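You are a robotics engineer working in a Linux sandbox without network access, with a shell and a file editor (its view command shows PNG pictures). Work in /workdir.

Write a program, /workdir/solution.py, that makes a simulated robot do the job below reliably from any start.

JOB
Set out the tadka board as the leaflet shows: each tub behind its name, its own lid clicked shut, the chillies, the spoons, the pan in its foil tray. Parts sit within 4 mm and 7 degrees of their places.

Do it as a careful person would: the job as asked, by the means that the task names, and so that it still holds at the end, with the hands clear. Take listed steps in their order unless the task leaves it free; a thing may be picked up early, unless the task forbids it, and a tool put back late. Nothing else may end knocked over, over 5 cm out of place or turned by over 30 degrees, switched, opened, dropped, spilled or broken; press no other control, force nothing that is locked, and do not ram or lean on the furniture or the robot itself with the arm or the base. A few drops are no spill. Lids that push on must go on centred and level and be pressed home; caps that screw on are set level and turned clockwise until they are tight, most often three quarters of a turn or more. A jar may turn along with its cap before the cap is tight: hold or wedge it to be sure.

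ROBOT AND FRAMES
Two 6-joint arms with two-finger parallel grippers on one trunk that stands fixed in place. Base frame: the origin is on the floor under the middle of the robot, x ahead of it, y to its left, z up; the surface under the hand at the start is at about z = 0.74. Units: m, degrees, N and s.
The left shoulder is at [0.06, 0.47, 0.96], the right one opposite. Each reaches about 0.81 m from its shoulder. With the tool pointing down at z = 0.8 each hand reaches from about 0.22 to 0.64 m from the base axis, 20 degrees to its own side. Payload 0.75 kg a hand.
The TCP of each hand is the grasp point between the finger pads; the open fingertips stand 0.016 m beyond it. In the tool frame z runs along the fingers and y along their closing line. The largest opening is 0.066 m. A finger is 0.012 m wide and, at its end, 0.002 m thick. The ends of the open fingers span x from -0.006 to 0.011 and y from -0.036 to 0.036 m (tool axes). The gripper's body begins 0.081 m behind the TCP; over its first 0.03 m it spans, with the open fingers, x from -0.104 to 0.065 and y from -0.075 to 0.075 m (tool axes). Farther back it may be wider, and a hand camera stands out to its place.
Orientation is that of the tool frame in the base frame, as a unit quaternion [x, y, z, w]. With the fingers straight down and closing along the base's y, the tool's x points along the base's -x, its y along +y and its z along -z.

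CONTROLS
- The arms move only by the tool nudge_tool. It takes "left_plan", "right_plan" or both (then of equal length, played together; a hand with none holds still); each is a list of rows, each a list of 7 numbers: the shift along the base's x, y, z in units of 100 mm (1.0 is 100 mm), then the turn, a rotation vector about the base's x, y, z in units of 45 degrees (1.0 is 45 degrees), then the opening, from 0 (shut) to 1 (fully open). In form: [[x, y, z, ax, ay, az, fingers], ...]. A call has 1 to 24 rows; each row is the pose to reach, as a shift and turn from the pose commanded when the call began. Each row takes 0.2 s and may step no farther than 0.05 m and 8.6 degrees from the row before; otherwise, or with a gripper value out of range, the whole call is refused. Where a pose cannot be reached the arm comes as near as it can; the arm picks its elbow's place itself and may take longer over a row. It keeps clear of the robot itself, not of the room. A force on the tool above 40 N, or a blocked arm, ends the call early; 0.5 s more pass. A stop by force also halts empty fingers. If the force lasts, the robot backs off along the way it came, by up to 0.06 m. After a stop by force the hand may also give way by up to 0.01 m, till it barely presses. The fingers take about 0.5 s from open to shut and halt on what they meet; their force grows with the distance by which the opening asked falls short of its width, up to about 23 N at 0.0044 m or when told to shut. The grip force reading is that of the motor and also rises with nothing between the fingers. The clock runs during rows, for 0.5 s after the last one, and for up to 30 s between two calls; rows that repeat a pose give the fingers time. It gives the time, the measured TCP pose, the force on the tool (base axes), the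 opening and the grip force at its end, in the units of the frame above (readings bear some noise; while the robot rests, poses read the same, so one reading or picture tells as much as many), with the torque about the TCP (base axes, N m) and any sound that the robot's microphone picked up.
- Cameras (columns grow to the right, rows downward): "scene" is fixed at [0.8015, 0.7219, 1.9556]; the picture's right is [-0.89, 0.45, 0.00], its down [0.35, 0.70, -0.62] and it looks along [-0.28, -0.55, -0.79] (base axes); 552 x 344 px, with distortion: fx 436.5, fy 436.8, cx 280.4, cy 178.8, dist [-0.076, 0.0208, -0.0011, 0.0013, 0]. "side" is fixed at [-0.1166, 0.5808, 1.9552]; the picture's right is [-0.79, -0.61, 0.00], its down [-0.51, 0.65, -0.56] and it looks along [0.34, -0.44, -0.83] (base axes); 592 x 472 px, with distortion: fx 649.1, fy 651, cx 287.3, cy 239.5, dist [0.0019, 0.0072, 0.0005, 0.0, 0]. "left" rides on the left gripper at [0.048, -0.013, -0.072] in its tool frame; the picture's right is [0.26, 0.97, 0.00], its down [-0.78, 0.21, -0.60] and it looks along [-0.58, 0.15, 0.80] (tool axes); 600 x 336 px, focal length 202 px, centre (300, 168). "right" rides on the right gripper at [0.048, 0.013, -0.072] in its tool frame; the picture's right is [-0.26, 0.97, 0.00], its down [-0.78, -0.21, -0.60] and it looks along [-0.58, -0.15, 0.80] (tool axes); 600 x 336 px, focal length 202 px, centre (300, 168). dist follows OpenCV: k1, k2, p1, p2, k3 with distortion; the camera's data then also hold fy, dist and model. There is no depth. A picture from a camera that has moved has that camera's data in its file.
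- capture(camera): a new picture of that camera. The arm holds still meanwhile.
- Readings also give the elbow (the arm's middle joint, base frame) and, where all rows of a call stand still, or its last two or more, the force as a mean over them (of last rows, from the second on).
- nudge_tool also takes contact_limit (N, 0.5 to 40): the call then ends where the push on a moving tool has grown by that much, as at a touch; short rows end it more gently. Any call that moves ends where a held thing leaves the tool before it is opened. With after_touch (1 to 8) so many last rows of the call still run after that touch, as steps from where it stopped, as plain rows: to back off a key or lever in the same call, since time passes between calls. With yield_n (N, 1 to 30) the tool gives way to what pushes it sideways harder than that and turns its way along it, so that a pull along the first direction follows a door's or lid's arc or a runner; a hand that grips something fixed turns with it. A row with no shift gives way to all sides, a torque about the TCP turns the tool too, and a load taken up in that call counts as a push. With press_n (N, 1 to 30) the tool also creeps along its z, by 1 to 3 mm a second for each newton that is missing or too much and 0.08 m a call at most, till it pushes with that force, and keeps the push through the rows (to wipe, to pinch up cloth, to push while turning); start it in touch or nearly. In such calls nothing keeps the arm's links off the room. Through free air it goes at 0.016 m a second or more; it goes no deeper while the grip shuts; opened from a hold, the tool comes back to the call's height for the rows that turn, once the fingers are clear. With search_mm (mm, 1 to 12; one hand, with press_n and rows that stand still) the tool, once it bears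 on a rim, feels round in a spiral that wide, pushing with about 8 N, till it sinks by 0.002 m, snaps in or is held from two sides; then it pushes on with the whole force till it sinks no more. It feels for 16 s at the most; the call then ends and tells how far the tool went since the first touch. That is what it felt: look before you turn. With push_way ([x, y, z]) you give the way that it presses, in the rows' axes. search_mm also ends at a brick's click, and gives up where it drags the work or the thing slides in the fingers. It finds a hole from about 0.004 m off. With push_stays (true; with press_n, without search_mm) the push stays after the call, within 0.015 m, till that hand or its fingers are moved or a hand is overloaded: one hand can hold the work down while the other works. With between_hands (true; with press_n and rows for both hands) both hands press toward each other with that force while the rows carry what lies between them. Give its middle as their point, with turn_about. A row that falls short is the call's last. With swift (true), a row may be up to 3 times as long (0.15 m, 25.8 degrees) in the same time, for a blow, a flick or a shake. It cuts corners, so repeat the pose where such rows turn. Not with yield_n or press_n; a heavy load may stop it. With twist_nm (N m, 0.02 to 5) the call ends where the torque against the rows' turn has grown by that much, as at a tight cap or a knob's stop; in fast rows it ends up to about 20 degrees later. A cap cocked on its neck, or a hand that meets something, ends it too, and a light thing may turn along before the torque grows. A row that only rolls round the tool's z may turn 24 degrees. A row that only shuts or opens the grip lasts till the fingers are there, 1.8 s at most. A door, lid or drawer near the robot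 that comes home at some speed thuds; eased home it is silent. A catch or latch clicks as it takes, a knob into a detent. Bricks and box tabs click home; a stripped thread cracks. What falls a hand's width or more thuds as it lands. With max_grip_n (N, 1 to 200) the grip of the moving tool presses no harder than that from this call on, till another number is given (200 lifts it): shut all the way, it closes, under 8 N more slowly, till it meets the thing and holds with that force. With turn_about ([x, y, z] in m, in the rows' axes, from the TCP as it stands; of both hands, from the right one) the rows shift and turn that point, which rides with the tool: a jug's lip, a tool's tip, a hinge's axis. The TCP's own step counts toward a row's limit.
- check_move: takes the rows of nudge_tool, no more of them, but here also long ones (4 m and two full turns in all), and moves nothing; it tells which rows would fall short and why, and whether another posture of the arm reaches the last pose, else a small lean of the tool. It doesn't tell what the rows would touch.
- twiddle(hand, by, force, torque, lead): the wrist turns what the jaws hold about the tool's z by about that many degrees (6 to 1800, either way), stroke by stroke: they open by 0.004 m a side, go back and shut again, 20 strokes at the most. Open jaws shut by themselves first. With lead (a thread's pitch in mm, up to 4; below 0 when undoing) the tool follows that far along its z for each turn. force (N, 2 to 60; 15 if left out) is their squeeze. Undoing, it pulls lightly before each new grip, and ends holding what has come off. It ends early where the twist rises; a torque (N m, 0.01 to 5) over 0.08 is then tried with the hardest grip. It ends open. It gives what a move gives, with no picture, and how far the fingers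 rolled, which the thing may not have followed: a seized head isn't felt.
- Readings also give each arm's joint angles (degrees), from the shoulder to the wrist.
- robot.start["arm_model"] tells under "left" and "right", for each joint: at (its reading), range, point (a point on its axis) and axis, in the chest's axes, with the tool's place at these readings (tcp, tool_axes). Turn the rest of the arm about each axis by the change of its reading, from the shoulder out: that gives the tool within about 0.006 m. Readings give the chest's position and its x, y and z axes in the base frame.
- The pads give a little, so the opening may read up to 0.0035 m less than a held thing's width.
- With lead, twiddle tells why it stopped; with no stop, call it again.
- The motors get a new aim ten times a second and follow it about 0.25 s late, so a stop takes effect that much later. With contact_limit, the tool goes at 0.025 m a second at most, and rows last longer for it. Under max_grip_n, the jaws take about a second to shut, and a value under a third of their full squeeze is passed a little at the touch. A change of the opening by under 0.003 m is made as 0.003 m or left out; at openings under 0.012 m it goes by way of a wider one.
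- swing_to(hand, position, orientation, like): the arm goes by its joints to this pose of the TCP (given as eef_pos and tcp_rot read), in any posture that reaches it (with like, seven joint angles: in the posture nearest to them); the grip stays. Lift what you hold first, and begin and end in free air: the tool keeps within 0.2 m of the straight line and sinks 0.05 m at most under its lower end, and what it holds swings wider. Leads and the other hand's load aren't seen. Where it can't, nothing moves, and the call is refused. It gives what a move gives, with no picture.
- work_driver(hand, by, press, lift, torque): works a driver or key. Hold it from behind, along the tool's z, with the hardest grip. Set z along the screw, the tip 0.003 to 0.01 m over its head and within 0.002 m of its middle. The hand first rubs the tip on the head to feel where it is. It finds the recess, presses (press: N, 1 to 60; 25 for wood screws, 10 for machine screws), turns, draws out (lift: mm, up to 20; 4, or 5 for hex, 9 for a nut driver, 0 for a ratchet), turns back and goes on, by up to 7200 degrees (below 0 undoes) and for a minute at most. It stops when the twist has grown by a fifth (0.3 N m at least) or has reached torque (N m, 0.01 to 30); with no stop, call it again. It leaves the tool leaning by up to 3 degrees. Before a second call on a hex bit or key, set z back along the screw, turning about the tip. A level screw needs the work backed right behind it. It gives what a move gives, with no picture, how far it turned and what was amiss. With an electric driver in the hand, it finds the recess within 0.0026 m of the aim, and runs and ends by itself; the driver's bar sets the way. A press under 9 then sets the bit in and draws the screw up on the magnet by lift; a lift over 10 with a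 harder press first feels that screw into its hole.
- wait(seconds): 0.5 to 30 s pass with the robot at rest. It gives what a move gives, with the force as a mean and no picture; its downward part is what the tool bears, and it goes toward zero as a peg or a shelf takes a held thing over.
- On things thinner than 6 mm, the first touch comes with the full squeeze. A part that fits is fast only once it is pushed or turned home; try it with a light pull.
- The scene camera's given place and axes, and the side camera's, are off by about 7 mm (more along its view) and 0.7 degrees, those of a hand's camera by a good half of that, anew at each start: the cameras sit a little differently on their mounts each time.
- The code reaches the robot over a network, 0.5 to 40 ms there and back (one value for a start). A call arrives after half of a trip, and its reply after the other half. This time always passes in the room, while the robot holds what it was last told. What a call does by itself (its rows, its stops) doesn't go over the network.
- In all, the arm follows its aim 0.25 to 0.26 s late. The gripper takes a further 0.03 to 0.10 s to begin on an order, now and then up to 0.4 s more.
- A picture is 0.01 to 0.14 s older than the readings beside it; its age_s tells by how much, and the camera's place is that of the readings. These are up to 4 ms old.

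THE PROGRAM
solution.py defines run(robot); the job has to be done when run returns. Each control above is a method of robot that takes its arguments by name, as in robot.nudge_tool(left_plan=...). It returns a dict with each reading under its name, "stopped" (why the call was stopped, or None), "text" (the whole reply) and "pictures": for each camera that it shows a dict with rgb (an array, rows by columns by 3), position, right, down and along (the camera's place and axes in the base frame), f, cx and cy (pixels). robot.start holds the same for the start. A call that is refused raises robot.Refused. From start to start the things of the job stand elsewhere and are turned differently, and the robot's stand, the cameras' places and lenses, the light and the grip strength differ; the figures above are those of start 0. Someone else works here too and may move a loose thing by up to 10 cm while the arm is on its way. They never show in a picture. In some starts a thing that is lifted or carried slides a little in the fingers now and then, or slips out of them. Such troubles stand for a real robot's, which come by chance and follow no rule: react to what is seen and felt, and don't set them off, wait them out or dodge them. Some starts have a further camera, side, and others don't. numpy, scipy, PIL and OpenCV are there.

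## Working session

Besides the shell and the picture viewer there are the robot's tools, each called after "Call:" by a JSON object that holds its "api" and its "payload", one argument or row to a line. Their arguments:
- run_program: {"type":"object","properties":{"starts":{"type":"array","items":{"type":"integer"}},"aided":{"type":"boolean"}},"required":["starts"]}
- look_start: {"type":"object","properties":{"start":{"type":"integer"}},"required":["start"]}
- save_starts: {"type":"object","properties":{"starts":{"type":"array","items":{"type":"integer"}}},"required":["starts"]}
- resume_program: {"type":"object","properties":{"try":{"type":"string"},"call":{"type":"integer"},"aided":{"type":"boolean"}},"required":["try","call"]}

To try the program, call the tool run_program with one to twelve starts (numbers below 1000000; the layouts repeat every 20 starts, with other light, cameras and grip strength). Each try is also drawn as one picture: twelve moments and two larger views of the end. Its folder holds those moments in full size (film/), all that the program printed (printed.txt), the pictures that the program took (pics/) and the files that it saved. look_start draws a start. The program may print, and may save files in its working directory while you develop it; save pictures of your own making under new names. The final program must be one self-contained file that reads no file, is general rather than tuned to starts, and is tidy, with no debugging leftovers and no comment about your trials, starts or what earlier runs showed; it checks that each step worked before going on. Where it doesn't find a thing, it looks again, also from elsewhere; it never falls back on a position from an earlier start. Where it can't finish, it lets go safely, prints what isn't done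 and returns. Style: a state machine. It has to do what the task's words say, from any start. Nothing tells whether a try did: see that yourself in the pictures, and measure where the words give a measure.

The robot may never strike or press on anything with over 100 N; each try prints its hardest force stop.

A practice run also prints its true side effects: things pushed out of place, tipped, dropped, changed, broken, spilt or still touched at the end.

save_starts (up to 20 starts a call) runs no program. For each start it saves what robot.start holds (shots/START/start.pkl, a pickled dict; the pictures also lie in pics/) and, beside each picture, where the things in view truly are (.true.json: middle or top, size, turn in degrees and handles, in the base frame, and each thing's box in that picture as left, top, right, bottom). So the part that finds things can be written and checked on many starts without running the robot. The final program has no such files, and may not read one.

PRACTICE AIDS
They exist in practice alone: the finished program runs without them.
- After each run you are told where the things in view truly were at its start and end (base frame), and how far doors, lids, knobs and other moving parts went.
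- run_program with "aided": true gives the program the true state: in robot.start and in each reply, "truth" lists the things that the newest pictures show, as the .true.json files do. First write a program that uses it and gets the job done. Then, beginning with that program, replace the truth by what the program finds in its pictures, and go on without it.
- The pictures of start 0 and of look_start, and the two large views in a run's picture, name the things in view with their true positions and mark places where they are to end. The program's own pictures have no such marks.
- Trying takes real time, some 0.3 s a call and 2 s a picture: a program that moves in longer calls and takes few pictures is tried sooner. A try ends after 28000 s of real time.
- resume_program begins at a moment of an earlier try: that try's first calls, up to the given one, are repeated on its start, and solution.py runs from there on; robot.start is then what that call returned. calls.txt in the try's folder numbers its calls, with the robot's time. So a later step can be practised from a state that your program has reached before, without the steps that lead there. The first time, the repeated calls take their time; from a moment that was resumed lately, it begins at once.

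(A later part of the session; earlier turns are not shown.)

```bash
cd /workdir
cat exp/x6.py | cut -c1-220; cat src/24_gripper.py; grep -n -E "^(PLAN|RESULT|  RESULT|APPROACH|CHECK|SET)" runs/056_start41/log.txt | head -12; cat dev/resume.py
```

```text
def _tr(s):
    for n,k,r in s.robot.log[::-1]:
        T={t['name']:t for t in r.get('truth') or []}
        if 'foil drip tray' in T:
            t=T['foil drip tray']; return round(t['centre'][2]*1000-765),t['tilt'],t['yaw']
def _st(s): return '%d/%d'%_tr(s)[:2]
W=46*MM
def _go(s):
    L=s.arms[0]; foil=s.scene.foil
    for bearing in (-102,-135,180,-90,-160,-120,-102,-150):
        s.take_turn(L); G=s.scene.board.place@foil.goal
        opts=[G@pinch(bearings(bearing*DEG)*(50*MM+W/2)+8*MM*UP,(bearing+side)*DEG,lean*DEG) for side in (90,-90) for lean in (10,20,0)]
        tool=opts[int(np.argmax(ease(L,np.array(opts),W,[TABLE_SOLID],s.scene.obstacles(foil))))]
        s.travel(L,raised(tool,.06)); s.look(L); G2=s.scene.board.place@foil.goal; tool=G2@inverse(G)@tool; G=G2
        near=G[:3,:3]@bearings(bearing*DEG); tg=np.cross(UP,near)
        def P(r,t,z): return shifted(tool,(near*(r-50)+tg*t+UP*(z-8))*MM)
        def at():
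            d=(L.tool[:3,3]-tool[:3,3])/MM; return '(%.1f %.1f)'%(d@near+50,d[2]+8)
        L.set_opening(W)
        if _tr(s)[0]<3:
            L.move(P(48,0,24),stride=.015); L.move(P(65,0,24),stride=.004,free=False); L.move(P(48,0,24),stride=.01,free=False)
        _log('bearing',bearing,'start',_tr(s))
        L.move(P(49,0,14),stride=.015); L.move(P(49,0,2),stride=.003,free=False); z0=(L.tool[2,3]-tool[2,3])/MM+8
        for k,t in enumerate((0,0,10,-10,0,18,-18,0)):
            if _tr(s)[0]<3: break
            out=[]
            L.move(P(49,t,z0+2),stride=.005,free=False); L.settle(P(49,t,z0+2),2*MM,1*MM,2); out.append(at())
            L.move(P(60,t,z0+1.5),stride=.004,free=False,push=1.5*near); out+=[at(),_st(s)]
            L.move(P(60,t,z0+5),stride=.002,free=False,push=1.5*near); out+=[at(),_st(s)]
            L.move(P(49,t,z0+5),stride=.006,free=False); out+=[_st(s),_tr(s)[2]]
            _log('  z0 %.1f'%z0,t,*out)
        L.move(P(49,0,40),stride=.015,free=False); s.calibration.loosen_board(2*MM)
    return State.END
Job.choose=_go
def run(robot,_r=run):
    globals()['print']=lambda *a,**k: None
    _r(robot)


# ----------------------------------------------------------------------------------------------
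# The gripper, in the tool's frame. A finger's points are given for the shut finger on the +y side.
# ----------------------------------------------------------------------------------------------
FULL_OPENING = 0.066
FINGERTIP = np.array([0.0042, 0.0, 0.0155])
CAMERA = np.array([0.048, 0.0, -0.072])
FINGER_EDGES = np.array([[14.7, 14.4, -14], [8.9, 0.1, 16.3], [-0.4, -0.65, 14.3], [-18.05, 4.2, -35]]) * MM
KNUCKLE = [[17.8, 4, -30], [17.8, 22, -30]]
FINGER_PIECES = [np.array(piece) * MM for piece in (
    [[8.9, -0.8, 16.3], [8.9, 0.7, 16.3], [-0.4, -0.7, 14.3], [-0.4, 0.7, 14.3], *KNUCKLE,
     *itertools.product((-25.7, 21.2), (6.2, 24), (-55,))],
    [[19.2 + 9.3 * math.cos(a), y, -49.8 + 9.3 * math.sin(a)]
     for a in np.arange(12) * math.pi / 6 for y in (4.7, 25)] + KNUCKLE,
    list(itertools.product((-20, 21.2), (6.2, 24.3), (-53, -77))))]


def on_fingers(points, width):
    """The points as they lie on either finger at this opening."""
    return [(points + [0, width / 2, 0]) * [1, side, 1] for side in (1, -1)]


def lattice(xs, ys, zs):
    """All points with these coordinates, given in mm."""
    return np.array(list(itertools.product(xs, ys, zs))) * MM


def gripper_points(width):
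    """Points all over the gripper, and the room that each needs round it."""
    sections = []
    for depth in (0, 4, 9, 15, 22, 30, 39, 50, 62, 75):
        xs = np.linspace(-0.4 - 0.36 * depth, 8.9 + (0.19 if depth < 50 else 0.28) * depth, 3 + depth // 20)
        sections.append(lattice(xs, (0.1 * depth - 0.7, min(25, 0.8 + 0.46 * depth)), [16.3 - depth]))
        sections[-1][:, 2] -= (8.9 * MM - sections[-1][:, 0]) * 0.21 * (depth == 0)
    points = np.vstack([*on_fingers(np.vstack(sections), width),
                        lattice((-20, 0, 20), np.linspace(-75, 75, 9), (-73, -98)),
                        lattice((35, 50, 65), (-28, -9, 9, 28), (-68, -92)),
                        lattice((-110, -83, -55), np.linspace(-45, 45, 5), (-92, -140)),
                        lattice((-35, 0, 35), (-35, 0, 35), (-130, -170, -210))])
    return points, 1 * MM + 0.05 * (FINGERTIP[2] - points[:, 2])


def pinch(point, heading, lean, depth=0.0):
    """The tool's pose with the point between its fingers, this deep behind their tips."""
    rotation = tool_rotation(heading, lean)
    return pose(point - rotation @ (FINGERTIP - depth * UP), rotation)


def finger_outline(width):
    outline = Outline(Paint(contrast=0.25))
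    for side, (outer, front, back, inner) in zip((1, -1), on_fingers(FINGER_EDGES, width)):
        outline.line(outer, front, (-1, 0, 0), 25, FALLS)
        outline.line(front, back, (0, side, -1), 6, FALLS)
        outline.line(back, inner, (1, side, 0), 30, FALLS)
    return outline


def cover_fingers(view, tool, width):
    for piece in FINGER_PIECES:
        for points in on_fingers(piece, width):
            view.cover(apply(tool, points))


def fit_fingers(pictures, mount):
    """Fits the open fingers to what stays dark in all the pictures. Gives that view and the fit."""
    brightest = np.max([picture["rgb"].max(2) for picture in pictures], 0)
    backlit = np.maximum(brightest, 1.6 * np.percentile(brightest, 25) + 10)
    view, outline = View({**pictures[0], "rgb": np.dstack([backlit] * 3)}, mount), finger_outline(FULL_OPENING)
    fits = [fit_outline([view], lambda eye: outline, pose(mount[:3, 2] * depth * MM), spread(1 * DEG, 6 * MM),
                        view.eye, search=40, tries=2) for depth in (-14, -5, 5, 14)]
    return view, max(fits, key=lambda fit: fit.merit)
1:PLAN foil tray #0 t349
3:APPROACH foil tray #0 t349
9:SET_DOWN foil tray #33 t396
26:  RESULT (315,) 84 7/6 y19
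27:CHECK foil tray #83 t493
29:PLAN foil tray #89 t502
31:APPROACH foil tray #89 t502
33:PLAN foil tray #91 t510
35:APPROACH foil tray #91 t510
41:SET_DOWN foil tray #134 t569
44:PLAN foil tray #147 t580
46:APPROACH foil tray #147 t580
"""resume.py RUN 'part' [nth]: writes exp/res.py with the job's state before that part is planned"""
import sys,base64
from util import *
run=os.path.basename(glob.glob(f'/workdir/runs/{sys.argv[1]}*')[0]); S=pickle.load(open(f'/workdir/runs/{run}/snap.pkl','rb'))
ks=[k for k,s in enumerate(S) if s[2]=='plan' and snap(run,k).part.name==sys.argv[2]] if not sys.argv[2].isdigit() else [k for k,s in enumerate(S) if s[0]==int(sys.argv[2])]
k=ks[int(sys.argv[3]) if len(sys.argv)>3 else 0]
open('/workdir/exp/res.py','w').write(f'RESUME={base64.b64encode(S[k][3])!r}\n'); print(run,'call',S[k][0],len(S[k][3]))
```

```bash
cd /workdir; cat src/45_scene.py; sed -n 1,16p runs/056_start41/log.txt | cut -c1-200
```

```text
TABLE_SOLID = Solid(pose((0.5, 0, 0)), (1.0, 2.0, TABLE))
TRUNK = Solid(pose((0, 0, TABLE)), (0.35, 1.3, 0.095))


class Scene:
    """What is known of the table: the board, the parts in the leaflet's order, and what they came on."""

    def __init__(self, calibration):
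        self.calibration = calibration
        self.board, self.holder = Board("tadka board"), Holder("spoon holder")
        self.mats = [Mat("mat of the tubs"), Mat("mat of the pan")]
        self.tubs = [Tub(colour) for colour in WELLS]
        self.lids = [Lid(tub) for tub in self.tubs]
        self.chillies = [Chilli(f"{side} chilli", x) for side, x in zip(("left", "middle", "right"), GROOVES)]
        self.spoons = [Spoon("large spoon", SLOTS[0], 129.7, 20.7, 15.0),
                       Spoon("medium spoon", SLOTS[1], 117.6, 14.4, 10.3),
                       Spoon("small spoon", SLOTS[2], 106.2, 9.0, 6.0)]
        self.foil = Foil()
        self.pan = Pan(self.foil)
        middle_first = self.spoons[1:] + self.spoons[:1]
        self.steps = [self.tubs, self.lids, self.chillies, middle_first, [self.foil], [self.pan]]
        self.parts = [self.pan, self.foil, *self.tubs, *self.lids, *self.chillies, *self.spoons]
        self.keep_out = [TRUNK]

    def loose_solids(self, *but):
        return [solid for thing in (*self.parts, self.holder) if thing not in but for solid in thing.solids()]

    def obstacles(self, *but):
        return self.loose_solids(*but) + self.board.solids()[2:] + self.keep_out

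    def supports(self):
        return [TABLE_SOLID, *self.board.solids()[:1], *(solid for mat in self.mats for solid in mat.solids())]

    def blinds(self, thing):
        """What may hide the thing from a camera."""
        return self.loose_solids(thing) + self.board.solids()[::2]

    def on_board(self, place):
        return self.board.solids()[0].distance(place[:3, 3] * (1, 1, 0) + UP * (BOARD_TOP - 0.01)) < 0

    def board_moved(self, place):
        for part in self.parts:
            if part.place is not None and self.board.place is not None and self.on_board(part.place):
                part.place = place @ inverse(self.board.place) @ part.place
        self.board.place = place

    def watch_board(self, view):
        """Learns what the view tells of the board and the arm; tells whether it showed the board."""
        calibration, board, solids = self.calibration, self.board, self.loose_solids()
        view.camera, fit = calibration.camera(view.hand, view.q), None
        if board.place is not None:
            doubt = 2 * calibration.doubt(view.hand, view.q) + spread(1 * DEG, 4 * MM)
            fit = fit_outline([view], board.shape, board.place, doubt, view.eye, 30, solids, 3)
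            if fit.seen < (60 if fit.share > 0.8 else 120 if fit.share > 0.65 else 200):
                return False
        if fit is None or fit.share <= 0.65:
            fit = find(board, [view], [], TABLE_AREA if fit is None else area_round(board.centre, 0.14))
            if fit is None or fit.seen < 200:
                return False
            calibration.loosen_board(0.1, fit.place)
        calibration.learn(view, fit)
        view.camera = calibration.camera(view.hand, view.q)
        self.board_moved(calibration.board)
        return True

    def note(self, thing, place, views):
        """Records a fitted place; a tub's turn comes from its label, a standing spoon's from its holder."""
        if isinstance(thing, Tub):
            blinds = self.blinds(thing)
            turn = thing.label_turn(place, views_of(thing, place, views, blinds, 8), blinds)
            place = place @ pose(rotation=rot_z(turn))
            if self.on_board(place):
                self.lids[self.tubs.index(thing)].goal[:2, 3] = (inverse(self.board.place) @ place)[:2, 3]
        elif isinstance(thing, Spoon) and clearance(place[:3, 3], self.holder.solids()) < 5 * MM:
            place = spun(place, wrap(2 * (yaw_of(self.holder.place) - yaw_of(place))) / 2, place[:3, 3])
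        thing.place = place

    def search(self, thing, views, area):
        solids = self.board.solids() if thing is self.holder else self.blinds(thing)
        fit = find(thing, views, solids, area)
        if fit is not None:
            self.note(thing, fit.place, views)
        if isinstance(thing, Part) and (fit is None or self.on_board(fit.place)):
            found, thing.place = thing.place, self.board.place @ thing.goal
            if not self.refit(thing, views):
                thing.place = found

    def search_all(self, views):
        """Finds whatever is missing."""
        for part in self.parts:
            if part.place is None:
                self.search(part, views, TABLE_AREA)
        standing = [spoon for spoon in self.spoons if spoon.place is not None and tilt_of(spoon.place) < 20 * DEG]
        for thing, load in ((self.holder, standing), (self.mats[0], self.tubs + self.lids),
                            (self.mats[1], [self.pan, self.foil, *self.chillies, *standing])):
            centres = [part.centre for part in load if part.place is not None and not self.on_board(part.place)]
            if thing.place is None and centres:
                self.search(thing, views, area_round(np.mean(centres, 0), 0.06))

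    def fence_off(self):
        """Keeps the hands out of the space behind the work, where the leaflet leans."""
        back = max(apply(thing.place, thing.points)[:, 0].max()
                   for thing in (self.board, *self.parts) if thing.place is not None)
        self.keep_out = [TRUNK, Solid(pose((back + 0.11, 0, TABLE - 0.02), rot_y(18 * DEG)), (0.1, 0.55, 0.45))]

    def refit(self, thing, views):
        """Fits the thing near its known place, level or else askew; tells whether it is there."""
        solids, on_board = self.blinds(thing), self.on_board(thing.place)
        leeway = thing.leeway.copy()
        if on_board:
            leeway[5, 5] = (0.6 * MM) ** 2
        fits = [fit_thing(thing, thing.place, views, solids, 20, leeway + SLANT * (on_board and thing.large))]
        fits += [fit_thing(thing, self.board.place @ seat, views, solids, 0, leeway + SLANT)
                 for seat in thing.seats if on_board]
        fit = max(fits, key=lambda fit: fit.merit)
        if fit.share < 0.7 and (on_board or not thing.accepts(fit)):
            askew = fit_askew(thing, thing.place, views, solids)
            fit = askew if askew.merit > 1.4 * fit.merit and askew.share > 0.65 else fit
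        if not thing.accepts(fit):
            return False
        self.note(thing, fit.place, views)
        return True

    def check_neighbours(self, part, view):
        """Brings the things round a part up to date; tells whether none of them is plainly gone."""
        all_there, level = True, spread([0, 0, 4 * DEG], [4 * MM, 4 * MM, 0])
        for thing in (self.holder, *self.parts):
            if thing is part or thing.place is None or self.on_board(thing.place):
                continue
            if norm(thing.centre - part.centre) < thing.reach + 0.08:
                whole = len(thing.shape(apply(inverse(thing.place), view.eye)))
                fit = fit_thing(thing, thing.place, [view], self.blinds(thing), 14, np.minimum(level, thing.leeway))
                if thing.accepts(fit) and fit.seen > 0.5 * whole:
                    thing.place = fit.place
                elif fit.seen > 0.7 * whole and fit.share < 0.3:
                    thing.lose()
                    all_there = False
        return all_there
PLAN foil tray #0 t349
  left head -60->-45 lean 10 off 0mm 105d cpu 0.8
APPROACH foil tray #0 t349
  refit foil tray p3 ok 0.89/304 change r[-0. -0. -0.] s[-1.3  0.4  0.7] 
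GRASP foil tray #6 t362
  nip 4.2/0.1 4.2/0.1 4.5/0.1 4.2/0.1 4.2/0.1 4.5/0.0 4.8/0.1 4.8/0.1 3.3/0.0 3.0/0.6 2.7/2.9
  w 3.0 g 2.9
CARRY foil tray #32 t390
SET_DOWN foil tray #33 t396
  near 318 left in-hand 1 0 -3 28/4 y11
  EVENT left stopped in row 5 (left hand): the held thing left the tool None
  EVENT left stopped in row 8 (left hand): the held thing left the tool None
  EVENT left stopped in row 7 (left hand): the held thing left the tool None
  lower [0. 0.] -> 1.2 r[ 0.2  0.4 -0.3] s[-1.4  1.2  0.2] [-1.7, 4.3, 1.3]
    (0.5, 0, 1.5, 1) 8/8 | 9/8 | 8/7 | 7/7 | 7/6 | 7/6 | 7/7 | 10/3 | 9/5 | 10/5
  EVENT left stopped in row 4 (left hand): the held thing left the tool None
```

```bash
cd /workdir; sed -n '300,307p' runs/056_start41/calls.txt | cut -c1-120; cd dev; python3 resume.py 056 89; cd ..; cp exp/res.py exp/res_056.py; cat > exp/x11.py <<'E'
def _tr(s):
    for n,k,r in s.robot.log[::-1]:
        T={t['name']:t for t in r.get('truth') or []}
        if 'foil drip tray' in T:
            t=T['foil drip tray']; return round(t['centre'][2]*1000-765),t['tilt'],int(t['yaw'])
def _st(s): return '%d/%d'%_tr(s)[:2]
def _best(s,L,tools,W):
    sc=ease(L,np.array(tools),W,[TABLE_SOLID],s.scene.obstacles(s.scene.foil)); return tools[int(np.argmax(sc))]
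def _unseat(s,L,bearing):
    W=46*MM; foil=s.scene.foil; s.take_turn(L); G=s.scene.board.place@foil.goal
    tool=_best(s,L,[G@pinch(bearings(bearing*DEG)*(50*MM-W/2)+22*MM*UP,(bearing+side)*DEG,lean*DEG) for side in (90,-90) for lean in (10,20,0)],W)
    near=G[:3,:3]@bearings(bearing*DEG); s.travel(L,raised(tool,.05)); L.set_opening(W); L.move(tool,stride=.015)
    for f in (.5,1.5,3):
        L.move(shifted(tool,near*.012),stride=.004,free=False,push=f*near); L.move(tool,stride=.01,free=False)
        if _tr(s)[0]>3: break
    L.move(raised(tool,.06),stride=.015,free=False); s.calibration.loosen_board(2*MM)
def _go(s):
    L=s.arms[0]; foil=s.part=s.scene.foil; s.transfer=Transfer(L,None,None,None)
    for trial,bearing in enumerate((-90,180,-135,135,-45,90,45,0)):
        if _tr(s)[0]<3: _unseat(s,L,bearing)
        if _tr(s)[0]<3: _log('not unseated',bearing); continue
        s.scene.refit(foil,s.overview()); G=s.scene.board.place@foil.goal
        low=unit(foil.place[:3,2]*(1,1,0)); tg=np.cross(UP,low)
        _log('TRIAL',trial,_tr(s),'low %.0f tilt %.1f'%(math.atan2(*(G[:3,:3].T@low)[1::-1])/DEG%360,tilt_of(foil.place)/DEG))
        p=G[:3,3]-low*40*MM+UP*MM; W=3*MM
        out=math.atan2(*(p-shoulder('left'))[1::-1])
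        tool=_best(s,L,[pinch(p,out+h*DEG,l*DEG) for h in (0,30,-30) for l in (10,20,0)],W)
        s.travel(L,raised(tool,.05)); L.set_opening(W); L.move(raised(tool,.02),stride=.015); L.settle(raised(tool,.018),1.5*MM,2*MM,1)
        def at(): d=(L.tool[:3,3]-tool[:3,3])/MM; return '(%.0f %.0f %.0f)'%(d@low,d@tg,d[2])
        L.move(raised(tool,.005),stride=.004,free=False); o=[at(),_st(s)]
        def bear(N,F,T):
            L.move(raised(tool,min(.012,L.tool[2,3]-tool[2,3])),push=-N*UP+F*low+T*tg,free=False,stride=.2); o.append('| %d,%d,%d'%(N,F,T)); o.extend([at(),_st(s),'y%d'%_tr(s)[2]])
        for N,F,T in ((5,0,0),(5,2,0),(5,4,0),(7,6,0),(5,2,3),(5,2,-3),(7,3,5),(7,3,-5),(5,2,0),(3,0,0)):
            bear(N,F,T)
            if _tr(s)[0]<2: break
        L.relax(); L.move(raised(L.tool,.05),stride=.015,free=False); L.set_opening(FULL_OPENING); s.calibration.loosen_board(3*MM)
        _log('  ',*o,'=>',_tr(s))
    return State.END
Job.choose=_go
def run(robot,_r=run):
    globals()['print']=lambda *a,**k: None
    _r(robot)
_MAX=260
E
python3 dev/build.py dev/trace.py exp/res.py exp/x11.py
```

```text
300 494.1 s capture
301 497.5 s nudge_tool
302 497.6 s capture
303 501.7 s nudge_tool
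304 501.7 s capture
305 509.9 s nudge_tool
306 509.9 s capture
307 517.7 s nudge_tool
056_start41 call 89 128880
```

Call:
{"api": "resume_program", "payload": {
  "try": "056_start41",
  "call": 304,
  "aided": true
}}

```text
start 41: the program ran to its end; ended at 747 s after 175 calls; force stops 0; side effects: td drip broken; picture: runs/057_start41/film.png
truly, at the start (base frame, m): tadka board middle [0.483, 0.03, 0.771], turned -87.0 degrees; ghee tub middle [0.607, -0.195, 0.773], turned -90.0 degrees; hing tub middle [0.527, -0.195, 0.773], turned -90.0 degrees; cumin tub middle [0.607, -0.355, 0.773], turned -90.0 degrees; mustard tub middle [0.527, -0.275, 0.773], turned -90.0 degrees; garlic tub middle [0.539, -0.364, 0.773], turned 158.0 degrees; turmeric tub middle [0.596, -0.288, 0.773], turned 118.0 degrees; large ghee spoon middle [0.609, 0.313, 0.818], turned -92.0 degrees; medium cumin spoon middle [0.61, 0.417, 0.811], turned -92.0 degrees; small hing spoon middle [0.606, 0.366, 0.806], turned -92.0 degrees; foil drip tray middle [0.505, 0.426, 0.762], turned -92.0 degrees; black tadka pan middle [0.377, 0.386, 0.77], turned -84.0 degrees; whole chilli middle [0.433, 0.294, 0.755], turned -101.0 degrees; whole chilli middle [0.485, 0.291, 0.755], turned -92.0 degrees; whole chilli middle [0.538, 0.289, 0.755], turned -83.0 degrees; yellow lid middle [0.367, -0.275, 0.755], turned 90.0 degrees
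truly, at the end (base frame, m): tadka board middle [0.409, 0.003, 0.771], turned -90.0 degrees; ghee tub middle [0.607, -0.195, 0.773], turned -90.0 degrees; hing tub middle [0.527, -0.195, 0.773], turned -90.0 degrees; cumin tub middle [0.422, -0.034, 0.776], turned -94.0 degrees; mustard tub middle [0.527, -0.275, 0.773], turned -90.0 degrees; garlic tub middle [0.539, -0.364, 0.773], turned 157.0 degrees; turmeric tub middle [0.613, -0.263, 0.773], turned 119.0 degrees; large ghee spoon middle [0.609, 0.313, 0.818], turned -92.0 degrees; medium cumin spoon middle [0.61, 0.417, 0.811], turned -92.0 degrees; small hing spoon middle [0.605, 0.366, 0.806], turned -92.0 degrees; foil drip tray middle [0.35, 0.071, 0.773], turned -78.0 degrees; black tadka pan middle [0.377, 0.386, 0.77], turned -84.0 degrees; whole chilli middle [0.46, 0.035, 0.774], turned 0.0 degrees; whole chilli middle [0.485, 0.291, 0.755], turned -92.0 degrees; whole chilli middle [0.538, 0.289, 0.755], turned -83.0 degrees; yellow lid middle [0.367, -0.275, 0.755], turned 90.0 degrees
```

```bash
cd /workdir/dev; ./lg.sh 057 | grep -v -E "refit|GRASP|head|lower"
```

```text
TRIAL 0 (11, 11, -72) low 184 tilt 11.0
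  loosen 3.0
   (-5 -3 18) 14/0 | 5,0,0 (-5 -2 18) 14/0 y-72 | 5,2,0 (-2 -2 18) 14/1 y-73 | 5,4,0 (-1 -2 18) 14/2 y-73 | 7,6,0 (4 -4 17) 11/7 y-73 | 5,2,3 (5 -4 17) 11/7 y-73 | 5,2,-3 (3 -9 17) 11/7 y-73 | 7,3,5 (4 -5 17) 10/10 y-73 | 7,3,-5 (
TRIAL 1 (10, 10, -73) low 189 tilt 10.4
  loosen 3.0
   (-2 -2 18) 10/9 | 5,0,0 (-2 -2 18) 10/8 y-73 | 5,2,0 (-2 -2 18) 12/6 y-73 | 5,4,0 (-0 -2 18) 11/7 y-74 | 7,6,0 (5 -4 15) 8/8 y-75 | 5,2,3 (5 -4 15) 8/8 y-75 | 5,2,-3 (4 -6 15) 8/8 y-75 | 7,3,5 (4 -2 15) 8/8 y-75 | 7,3,-5 (7 -13
TRIAL 2 (8, 7, -76) low 206 tilt 8.8
  loosen 3.0
   (-3 -2 16) 8/7 | 5,0,0 (-2 -2 15) 8/7 y-76 | 5,2,0 (-0 -2 15) 8/7 y-76 | 5,4,0 (1 -1 15) 8/7 y-76 | 7,6,0 (3 -2 15) 8/7 y-76 | 5,2,3 (3 -0 15) 8/7 y-76 | 5,2,-3 (1 -2 15) 8/7 y-76 | 7,3,5 (1 5 15) 8/7 y-76 | 7,3,-5 (2 -10 16) 8
TRIAL 3 (8, 7, -76) low 206 tilt 8.7
  loosen 3.0
   (-2 -2 16) 8/7 | 5,0,0 (-2 -2 16) 8/7 y-76 | 5,2,0 (1 -1 15) 8/7 y-76 | 5,4,0 (2 -1 15) 8/7 y-76 | 7,6,0 (3 -1 15) 7/7 y-76 | 5,2,3 (3 0 14) 8/7 y-76 | 5,2,-3 (2 -6 15) 8/7 y-76 | 7,3,5 (1 2 15) 8/7 y-76 | 7,3,-5 (2 -8 15) 8/7 
TRIAL 4 (8, 7, -76) low 206 tilt 8.7
  loosen 3.0
   (-3 -1 16) 8/7 | 5,0,0 (-2 -1 16) 8/7 y-76 | 5,2,0 (0 -2 15) 8/7 y-76 | 5,4,0 (1 -1 15) 8/7 y-76 | 7,6,0 (4 -2 15) 8/7 y-76 | 5,2,3 (3 -1 15) 7/7 y-76 | 5,2,-3 (2 -5 15) 8/7 y-76 | 7,3,5 (2 2 15) 8/7 y-76 | 7,3,-5 (4 -14 15) 8/
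TRIAL 5 (8, 7, -76) low 205 tilt 8.5
  loosen 3.0
   (-2 -1 15) 8/7 | 5,0,0 (-2 -1 16) 8/7 y-76 | 5,2,0 (0 -1 15) 8/7 y-76 | 5,4,0 (2 -1 15) 8/7 y-76 | 7,6,0 (4 -1 14) 8/7 y-76 | 5,2,3 (4 -0 15) 8/7 y-76 | 5,2,-3 (2 -5 15) 8/7 y-76 | 7,3,5 (2 7 15) 8/7 y-76 | 7,3,-5 (5 -12 15) 8/
TRIAL 6 (8, 7, -76) low 206 tilt 8.6
  loosen 3.0
   (-2 -0 15) 8/7 | 5,0,0 (-2 -0 15) 8/7 y-76 | 5,2,0 (-1 -0 15) 8/7 y-76 | 5,4,0 (1 -0 15) 8/7 y-76 | 7,6,0 (4 -1 14) 8/7 y-76 | 5,2,3 (4 1 14) 8/7 y-77 | 5,2,-3 (2 -6 15) 8/7 y-77 | 7,3,5 (3 7 15) 8/7 y-77 | 7,3,-5 (6 -15 15) 8/
TRIAL 7 (8, 7, -77) low 206 tilt 8.6
  loosen 3.0
   (-3 -1 16) 8/7 | 5,0,0 (-3 -1 16) 8/7 y-77 | 5,2,0 (0 -0 15) 8/7 y-77 | 5,4,0 (2 -1 15) 8/7 y-77 | 7,6,0 (4 -1 15) 8/7 y-77 | 5,2,3 (4 -0 15) 8/7 y-77 | 5,2,-3 (2 -8 15) 8/7 y-77 | 7,3,5 (3 4 15) 7/7 y-77 | 7,3,-5 (4 -11 15) 7/
real 180s
```

```bash
cd /workdir
cp exp/res_015.py exp/res.py; python3 - <<'E'
s=open('exp/x10.py').read()
s=s.replace("_PS=[(315,),(135,),(315,),(135,)]\n_INS=[(.5,0,1.5,1),(.5,0,5,-1),(0,-3,3,1)]","_PS=[(315,),(270,),(135,),(180,)]\n_INS=[(-1.2,0,0,1),(-2.5,0,0,-1)]")
a=s.index("    return ([stage(0,7,-6,24,0)"); b=s.index("Foil.way_in=_way")
s=s[:a]+"""    return ([stage(0,-10,6,56,0),stage(0,-10,6,29,0),stage(0,-10,0,27,pull/2),stage(0,-6,0,17,pull)]
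        +[stage(10*sg*(-1)**k,-z*.4,0,z,pull) for k,z in enumerate((15,13,11,9,7,5))]+[stage(0,0,0,3,pull/4)])
"""+s[b:]
s=s.replace("out.append(_ft(s).split()[0])","out.append(_ft(s).split()[0]+'/%d'%round(_T(s,'foil')['foot_top_z'][0]*1000-752))")
s=s.replace("            r=_lw(s,nudge); _log('   ',p,' | '.join(out)); out.clear()","            r=_lw(s,nudge); _log('   ',p,' | '.join(out),'g',arm.grip); out.clear()")
open('exp/x12.py','w').write(s)
E
python3 dev/build.py dev/trace.py exp/res.py exp/x12.py; grep -n "stage(0,-10" solution.py
```

```text
2448:    return ([stage(0,-10,6,56,0),stage(0,-10,6,29,0),stage(0,-10,0,27,pull/2),stage(0,-6,0,17,pull)]
```

Call:
{"api": "resume_program", "payload": {
  "try": "015_start41",
  "call": 215,
  "aided": true
}}

```text
start 41: the program ran to its end; ended at 648 s after 209 calls; force stops 0; side effects: none; picture: runs/058_start41/film.png
truly, at the start (base frame, m): tadka board middle [0.483, 0.03, 0.771], turned -87.0 degrees; ghee tub middle [0.607, -0.195, 0.773], turned -90.0 degrees; hing tub middle [0.527, -0.195, 0.773], turned -90.0 degrees; cumin tub middle [0.607, -0.355, 0.773], turned -90.0 degrees; mustard tub middle [0.527, -0.275, 0.773], turned -90.0 degrees; garlic tub middle [0.539, -0.364, 0.773], turned 158.0 degrees; turmeric tub middle [0.596, -0.288, 0.773], turned 118.0 degrees; large ghee spoon middle [0.609, 0.313, 0.818], turned -92.0 degrees; medium cumin spoon middle [0.61, 0.417, 0.811], turned -92.0 degrees; small hing spoon middle [0.606, 0.366, 0.806], turned -92.0 degrees; foil drip tray middle [0.505, 0.426, 0.762], turned -92.0 degrees; black tadka pan middle [0.377, 0.386, 0.77], turned -84.0 degrees; whole chilli middle [0.433, 0.294, 0.755], turned -101.0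 degrees; whole chilli middle [0.485, 0.291, 0.755], turned -92.0 degrees; whole chilli middle [0.538, 0.289, 0.755], turned -83.0 degrees; yellow lid middle [0.367, -0.275, 0.755], turned 90.0 degrees
truly, at the end (base frame, m): tadka board middle [0.408, 0.006, 0.771], turned -90.0 degrees; ghee tub middle [0.607, -0.195, 0.773], turned -90.0 degrees; hing tub middle [0.527, -0.195, 0.773], turned -90.0 degrees; cumin tub middle [0.422, -0.031, 0.776], turned -94.0 degrees; mustard tub middle [0.527, -0.275, 0.773], turned -90.0 degrees; garlic tub middle [0.539, -0.364, 0.773], turned 157.0 degrees; turmeric tub middle [0.613, -0.263, 0.773], turned 119.0 degrees; large ghee spoon middle [0.609, 0.313, 0.818], turned -92.0 degrees; medium cumin spoon middle [0.61, 0.417, 0.811], turned -92.0 degrees; small hing spoon middle [0.605, 0.366, 0.806], turned -92.0 degrees; foil drip tray middle [0.351, 0.077, 0.765], turned -87.0 degrees; black tadka pan middle [0.377, 0.386, 0.77], turned -84.0 degrees; whole chilli middle [0.46, 0.038, 0.774], turned 0.0 degrees; whole chilli middle [0.485, 0.291, 0.755], turned -92.0 degrees; whole chilli middle [0.538, 0.289, 0.755], turned -83.0 degrees; yellow lid middle [0.367, -0.275, 0.755], turned 90.0 degrees
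```

```bash
cd /workdir/dev; ./lg.sh 058 | grep -v -E "refit|GRASP|head|lower|nip"; python3 fo12.py 058 | grep -v tilted
```

```text
  w 2.7 g 3.3
  near 318 left in-hand 1 2 -2 45/12 y12
    (-1.2, 0, 0, 1) 17/12/-2 | 14/12/-4 | 11/8/-1 | 9/9/-3 | 7/7/-1 | 8/8/-2 | 6/5/-2 | 8/7/-2 | 7/6/-2 | 8/6/-1 g 3.4
    (-2.5, 0, 0, -1) up 45/14 y13 | 20/14/0 | 19/14/0 | 16/11/1 | 13/9/2 | 11/11/-1 | 9/8/-1 | 9/9/-3 | 8/6/0 | 8/7/-2 | 6/6/-3 g 2.8
  RESULT (315,) 72 7/7 y13
  w 3.6 g 2.1
  w 3.9 g 3.9
  near 270 left in-hand 2 -4 -2 44/14 y3
    (-1.2, 0, 0, 1) 18/14/3 | 16/13/2 | 13/8/4 | 10/9/-1 | 8/9/-2 | 8/8/-4 | 7/7/-2 | 4/4/-2 | 0/0/0 g 0.6
  !! Setback it has slipped out
RECOVER foil tray #206 t645
  LOST foil tray
real 278s
0 3 R 60.0 e 0.4 minor 85 dz 0.5 sc 0.80 gripaxis 2
42 2 R 59.9 e 0.9 minor 54 dz 0.1 sc 0.72 gripaxis 52
```

```bash
cd /workdir
python3 - <<'E'
s=open('exp/x12.py').read()
s=s.replace("_PS=[(315,),(270,),(135,),(180,)]\n_INS=[(-1.2,0,0,1),(-2.5,0,0,-1)]","_PS=[(270,),(180,),(270,),(180,),(270,),(180,)]\n_INS=[(-1.2,0,0,1)]")
s=s.replace("[stage(10*sg*(-1)**k,-z*.4,0,z,pull) for k,z in enumerate((15,13,11,9,7,5))]","[stage(12*sg*(-1)**k,-max(0,z-7)*.55,0,z,pull) for k,z in enumerate((15,14,13,12,11,10,9,8,7,6,5,4))]")
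s=s.replace("out.append(_ft(s).split()[0]+'/%d'%round(_T(s,'foil')['foot_top_z'][0]*1000-752))","out.append(_ft(s).split()[0]+'y%d'%(int(_ft(s).split('y')[1])%20))")
s=s.replace("' | '.join(out)","' '.join(out)").replace("_MAX=700","_MAX=900")
open('exp/x12.py','w').write(s)
E
python3 dev/build.py dev/trace.py exp/res.py exp/x12.py; grep -n "stage(12" solution.py
```

```text
2449:        +[stage(12*sg*(-1)**k,-max(0,z-7)*.55,0,z,pull) for k,z in enumerate((15,14,13,12,11,10,9,8,7,6,5,4))]+[stage(0,0,0,3,pull/4)])
```

Call:
{"api": "resume_program", "payload": {
  "try": "015_start41",
  "call": 215,
  "aided": true
}}

```text
start 41: the program ran to its end; ended at 666 s after 206 calls; force stops 0; side effects: none; picture: runs/059_start41/film.png
truly, at the start (base frame, m): tadka board middle [0.483, 0.03, 0.771], turned -87.0 degrees; ghee tub middle [0.607, -0.195, 0.773], turned -90.0 degrees; hing tub middle [0.527, -0.195, 0.773], turned -90.0 degrees; cumin tub middle [0.607, -0.355, 0.773], turned -90.0 degrees; mustard tub middle [0.527, -0.275, 0.773], turned -90.0 degrees; garlic tub middle [0.539, -0.364, 0.773], turned 158.0 degrees; turmeric tub middle [0.596, -0.288, 0.773], turned 118.0 degrees; large ghee spoon middle [0.609, 0.313, 0.818], turned -92.0 degrees; medium cumin spoon middle [0.61, 0.417, 0.811], turned -92.0 degrees; small hing spoon middle [0.606, 0.366, 0.806], turned -92.0 degrees; foil drip tray middle [0.505, 0.426, 0.762], turned -92.0 degrees; black tadka pan middle [0.377, 0.386, 0.77], turned -84.0 degrees; whole chilli middle [0.433, 0.294, 0.755], turned -101.0 degrees; whole chilli middle [0.485, 0.291, 0.755], turned -92.0 degrees; whole chilli middle [0.538, 0.289, 0.755], turned -83.0 degrees; yellow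 lid middle [0.367, -0.275, 0.755], turned 90.0 degrees
truly, at the end (base frame, m): tadka board middle [0.412, 0.002, 0.771], turned -90.0 degrees; ghee tub middle [0.607, -0.195, 0.773], turned -90.0 degrees; hing tub middle [0.527, -0.195, 0.773], turned -90.0 degrees; cumin tub middle [0.425, -0.035, 0.776], turned -94.0 degrees; mustard tub middle [0.527, -0.275, 0.773], turned -90.0 degrees; garlic tub middle [0.539, -0.364, 0.773], turned 157.0 degrees; turmeric tub middle [0.613, -0.263, 0.773], turned 119.0 degrees; large ghee spoon middle [0.609, 0.313, 0.818], turned -92.0 degrees; medium cumin spoon middle [0.61, 0.417, 0.811], turned -92.0 degrees; small hing spoon middle [0.605, 0.366, 0.806], turned -92.0 degrees; foil drip tray middle [0.351, 0.073, 0.766], turned 58.0 degrees; black tadka pan middle [0.377, 0.386, 0.77], turned -84.0 degrees; whole chilli middle [0.463, 0.034, 0.774], turned 0.0 degrees; whole chilli middle [0.485, 0.291, 0.755], turned -92.0 degrees; whole chilli middle [0.538, 0.289, 0.755], turned -83.0 degrees; yellow lid middle [0.367, -0.275, 0.755], turned 90.0 degrees
```

```bash
cd /workdir/dev; ./lg.sh 059 | grep -v -E "refit|GRASP|head|lower|nip"; python3 fo12.py 059 | grep -v tilted
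```

```text
  w 3.9 g 3.3
  near 273 left in-hand 2 -1 -2 45/12 y253
    (-1.2, 0, 0, 1) 17/13y14 15/13y14 11/7y14 9/7y8 7/7y6 7/6y8 6/6y8 7/7y10 7/5y10 7/7y10 7/6y8 6/3y4 7/6y9 7/2y4 8/6y8 7/7y19 g 1.3
  RESULT (270,) 54 8/7 y260
  w 3.6 g 3.7
  w 2.7 g 2.6
  near 181 left in-hand 3 -1 -1 46/11 y145
    (-1.2, 0, 0, 1) 19/12y6 17/11y6 11/6y6 12/6y19 12/6y14 10/10y19 10/9y15 9/9y19 10/9y15 9/8y19 8/8y15 8/8y19 8/7y15 8/7y19 8/7y15 8/8y6 g 3.4
  RESULT (180,) 163 6/6 y145
RECOVER foil tray #203 t663
  LOST foil tray
real 319s
0 3 R 60.3 e 0.3 minor 144 dz -0.1 sc 0.77 gripaxis 2
26 2 R 60.5 e 0.5 minor 162 dz -0.6 sc 0.70 gripaxis 54
```

```bash
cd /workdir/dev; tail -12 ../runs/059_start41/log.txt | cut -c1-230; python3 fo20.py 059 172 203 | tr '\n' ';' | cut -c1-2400
```

```text
  refit foil tray p16 ok 0.74/82 0.63/82 0.78/94 0.81/83 0.61/92 0.96/89 0.49/91 0.88/90 0.52/95 0.73/96 0.52/98 0.56/91 0.53/92 0.71/82 0.59/95 0.63/81 0.60/100 0.71/82 0.55/83 change r[  7.4  -0.7 119.8] s[-0.9  1.1  6.6] miss r
PLAN foil tray #164 t610
  left head -15->120 lean 14 off 0mm 45d cpu 3.6
APPROACH foil tray #164 t610
  refit foil tray p17 ok 0.89/54 0.87/52 0.69/52 0.70/53 0.48/66 0.87/55 0.79/52 0.94/53 0.63/59 0.73/52 0.56/61 0.68/62 0.69/58 0.65/57 0.38/64 0.63/52 0.58/62 0.81/53 0.66/59 change r[-0.7  0.8  0.3] s[-1.3  0.1  0.2] miss r[ -6
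GRASP foil tray #167 t622
  nip 4.5/0.8 5.1/0.8 4.5/1.6 4.8/0.3 4.5/2.0 5.4/0.8 4.8/0.1 4.5/2.3 4.2/2.2 4.5/0.1 3.9/2.4 4.2/1.7 4.5/0.0 3.9/1.2 4.5/0.0 3.9/2.7
  EVENT left stopped in row 3 (left hand): the held thing left the tool None
  !! Slip stopped in row 3 (left hand): the held thing left the tool; the commanded pose i
RECOVER foil tray #203 t663
  LOST foil tray
real 319s
172 58.8 162 23.8 T-1 11.4 0.0 | 0.0 0.2 5 t6 y23 ;173 58.3 161 24.0 T-1 5.1 0.8 | 0.0 0.2 5 t6 y23 ;174 59.2 162 23.9 T-2 10.2 0.1 | 0.0 0.2 5 t6 y23 ;175 57.9 161 24.1 T-1 4.5 1.6 | 0.0 0.2 5 t6 y22 ;176 58.1 161 24.0 T-1 9.3 0.0 | 0.0 0.2 5 t6 y22 ;177 58.2 162 23.9 T-1 4.8 0.3 | 0.0 0.2 5 t6 y22 ;178 58.6 162 23.8 T-1 7.5 0.0 | 0.0 0.2 5 t6 y22 ;179 58.2 161 23.9 T-1 4.5 2.0 | 0.0 0.2 5 t6 y23 ;180 58.5 161 23.8 T-1 11.7 0.0 | 0.0 0.2 5 t6 y23 ;181 58.5 162 23.7 T-1 5.4 0.8 | 0.0 0.2 5 t6 y23 ;182 58.4 161 24.0 T-1 11.4 0.1 | 0.0 0.2 5 t6 y23 ;183 57.7 162 23.7 T-1 4.8 0.1 | -0.6 -1.0 3 t3 y25 ;184 58.0 162 23.6 T-1 9.3 0.1 | -0.6 -1.1 4 t2 y25 ;185 57.9 162 23.6 T-1 4.5 2.3 | -0.9 -0.1 4 t2 y25 ;186 59.2 161 23.6 T-1 8.7 0.2 | -0.9 -0.1 3 t1 y25 ;187 57.7 161 23.6 T-1 4.2 2.2 | -0.9 -0.1 2 t1 y25 ;188 58.5 162 23.6 T-2 8.4 0.1 | -0.9 -0.1 2 t0 y26 ;189 57.6 162 23.4 T-1 4.5 0.1 | -0.9 -0.1 1 t0 y27 ;190 58.6 161 23.5 T-1 11.7 0.1 | -0.9 -0.1 1 t0 y27 ;191 57.4 162 23.3 T-1 3.9 2.4 | -0.9 -0.1 0 t1 y27 ;192 58.7 161 23.8 T-2 10.8 0.1 | -0.9 -0.1 0 t1 y27 ;193 57.5 161 23.4 T-1 4.2 1.7 | -0.9 -0.1 0 t1 y27 ;194 58.1 161 23.5 T-1 10.2 0.2 | -0.9 -0.1 0 t1 y27 ;195 57.7 161 23.4 T-1 4.5 0.0 | -0.9 -0.1 0 t1 y27 ;196 57.4 160 23.7 T-1 8.7 0.0 | -0.9 -0.1 0 t1 y27 ;197 57.7 161 23.5 T-1 3.9 1.2 | -0.9 -0.1 0 t1 y27 ;198 57.9 161 23.4 T-1 7.8 0.0 | 0.0 0.2 0 t1 y27 ;199 57.8 162 23.2 T-1 4.5 0.0 |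 -0.9 -0.1 0 t0 y30 ;200 58.3 161 23.6 T-1 11.4 0.2 | 0.0 0.2 0 t0 y27 ;201 57.7 161 23.4 T-1 3.9 2.7 | -0.9 -0.1 0 t0 y27 ;202 57.7 161 23.3 T-1 3.9 2.6 | -0.9 -0.1 0 t0 y27 ;
```

```bash
cd /workdir/dev; cat > n6.py <<'E'
import pickle,glob,numpy as np
for f in sorted(glob.glob('/workdir/runs/*/log.pkl')):
    run=int(f.split('/')[-2][:3])
    if run<32: continue
    L=pickle.load(open(f,'rb')); B=None; H=[]; out=[]
    for i,(n,k,r) in enumerate(L):
        if not isinstance(r,dict): continue
        T={t['name']:t for t in r.get('truth') or []}; B=T.get('tadka board',B); t=T.get('foil drip tray')
        if max(r.get('left_grip_force',0),r.get('right_grip_force',0))>15 and i>3: out.append('CRUSH'); break
        if not t or not B: continue
        d=np.array(t['centre'][:2])-B['centre'][:2]
        if np.hypot(*(d-[-.06,.072]))>.012: H=[]; continue
        H.append((round(t['centre'][2]*1000-765),t['tilt'],int(t['yaw']-B['yaw'])%360))
        if len(H)>1 and H[-1][0]<=3<H[-2][0]: out.append(f'{H[-2][0]}/{H[-2][1]}y{H[-2][2]}>{H[-1][0]}/{H[-1][1]}y{H[-1][2]}')
    if out: print(run,*out)
E
python3 n6.py
```

```text
32 4/4y264>3/2y270 CRUSH
36 4/4y300>1/0y300 CRUSH
37 CRUSH
41 12/13y303>0/0y304 4/3y304>3/3y304 14/15y305>0/0y304 5/4y303>1/0y304 9/7y303>1/1y304
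42 4/3y320>1/0y321 5/4y234>2/2y234 CRUSH
44 CRUSH
48 CRUSH
49 CRUSH
50 5/4y190>3/2y189
51 5/3y131>1/1y116 4/2y130>2/1y115 6/6y281>3/3y286 11/7y126>3/2y126 4/3y118>0/0y141 4/3y120>1/0y134
52 CRUSH
53 7/7y254>0/0y262 CRUSH
56 7/7y146>1/1y146 5/1y137>2/1y148 5/2y136>2/1y158 5/2y143>2/1y140 4/4y136>3/1y157 5/2y137>3/2y149 5/2y136>2/1y148 4/3y146>1/1y157
58 6/6y11>0/0y11 4/4y14>3/3y11
59 4/1y146>3/1y146
```

```bash
cd /workdir/dev
sed -n '/^def fit_outline/,/^def /p' ../src/20_vision.py; sed -n '/^def vw/,/^def /p;/^def overlay/,/^def /p;/^def canvas/,/^def /p;/^def sheet/,/^def /p' util.py | cut -c1-200
```

```text
def fit_outline(views, shape, guess, prior, centre=None, search=0, solids=(), tries=1):
    """Fits a thing's pose; shape(eye) is its outline in its own frame. Searches in the first view."""
    centre = guess[:3, 3] if centre is None else centre
    information = np.linalg.inv(prior)

    def in_sight(view, place):
        outline = shape(apply(inverse(place), view.eye)).placed(place)
        return outline[view.sees(outline.points, solids)]

    def refine(twist, reaches):
        for reach in reaches:
            offsets, jacobians, colours = [], [], []
            for view in views:
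                outline = in_sight(view, twisted(guess, twist, centre))
                offset, across = find_edges(view, outline, reach)
                offsets.append(offset)
                jacobians.append(edge_jacobian(view, outline.points, across, centre + twist[3:]))
                colours.append(view.painted(outline.paint, view.project(outline.points) + 2.5 * across))
            offsets = np.concatenate(offsets)
            seen, found = len(offsets), np.isfinite(offsets)
            if seen < 8:
                return Fit(guess, centre)
            offsets, jacobian = offsets[found], np.vstack(jacobians)[found]
            step, scale = np.zeros(6), max(0.4, reach / 4)
            for _ in range(4):
                weighted = jacobian.T / (1 + ((offsets - jacobian @ step) / scale) ** 2) / (4 * scale ** 2)
                normal = weighted @ jacobian + information
                step = np.linalg.solve(normal, weighted @ offsets - information @ twist)
            twist = twist + step
        leeway = np.maximum(0.9, 0.7 * MM * np.linalg.norm(jacobian[:, 3:], axis=1))
        matched = int((np.abs(offsets - jacobian @ step) < leeway).sum())
        return Fit(twisted(guess, twist, centre), centre + twist[3:], seen, matched,
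                   np.concatenate(colours).mean(), np.linalg.inv(normal))

    outline = in_sight(views[0], guess)
    if search == 0 or len(outline) < 8:
        return refine(np.zeros(6), (4, 3, 2.5, 2))
    points = np.repeat(outline.thinned(20).points, 2, 0)
    directions = np.tile(np.eye(2), (len(points) // 2, 1))
    jacobian = edge_jacobian(views[0], points, directions, centre)
    gain = np.linalg.solve(jacobian.T @ jacobian / 25 + information, jacobian.T @ directions / 25)
    reaches = (7, 5, 4, 3, 2, 2) if search > 12 else (4, 3, 2.5, 2, 2)
    fits = [refine(gain @ shift, reaches) for shift in best_shifts(views[0], outline, search, tries)]
    return max(fits, key=lambda fit: fit.merit)


def sweep(view, slopes, outline, origins, yaws):
def canvas(view,k=1.5,gamma=1.0):
    im=(255*(view.rgb/255)**gamma).astype(np.uint8); return cv2.resize(im,None,fx=k,fy=k,interpolation=cv2.INTER_CUBIC)
def dots(im,uv,k=1.5,col=(0,255,0),r=1):
def sheet(n,ims,cols):
    H=max(i.shape[0] for i in ims);W=max(i.shape[1] for i in ims)
    ims=[cv2.copyMakeBorder(i,0,H-i.shape[0],0,W-i.shape[1],0) for i in ims]
    while len(ims)%cols: ims.append(np.zeros_like(ims[0]))
    save(n,np.vstack([np.hstack(ims[i:i+cols]) for i in range(0,len(ims),cols)]))
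def readq(h,r):
def overlay(v,th,place,size,px=300,solids=()):
    c=apply(place,np.vstack(th.clouds).mean(0) if not isinstance(th,Pan) else [.04,0,.03]); im,proj=closeup(v,c,size,px)
    o=th.shape(apply(inverse(place),v.eye)).placed(place); o=o[v.sees(o.points,solids)]
    if len(o):
        off,_=find_edges(v,o,1.5)
        for p,e in zip(proj(o.points),off): cv2.circle(im,tuple(np.rint(p).astype(int).tolist()),1,(0,255,0) if abs(e)<.9 else (255,0,255),-1)
    return im
def fit_shape(items,x0,sd,reaches=(6,4,3,2,1.5),thr=.04):
def vw(run,n,cal=None):
    R,L,F=rec(run); r=R[n-1]; p=dict(L[r['call']][2]['pictures'][r['hand']]); p['rgb']=cv2.imread(F[n-1-len(R)])[...,::-1].copy()
    v=View(p,r['camera'] if cal is None else cal.camera(r['hand'],r['q']),r['hand'],r['q']); v.tool=r['tool'] if cal is None else cal.tool(r['hand'],r['q']); v.r=r; v.n=n; v.width=r['width']; cover_fi
def snap(run,k):
```

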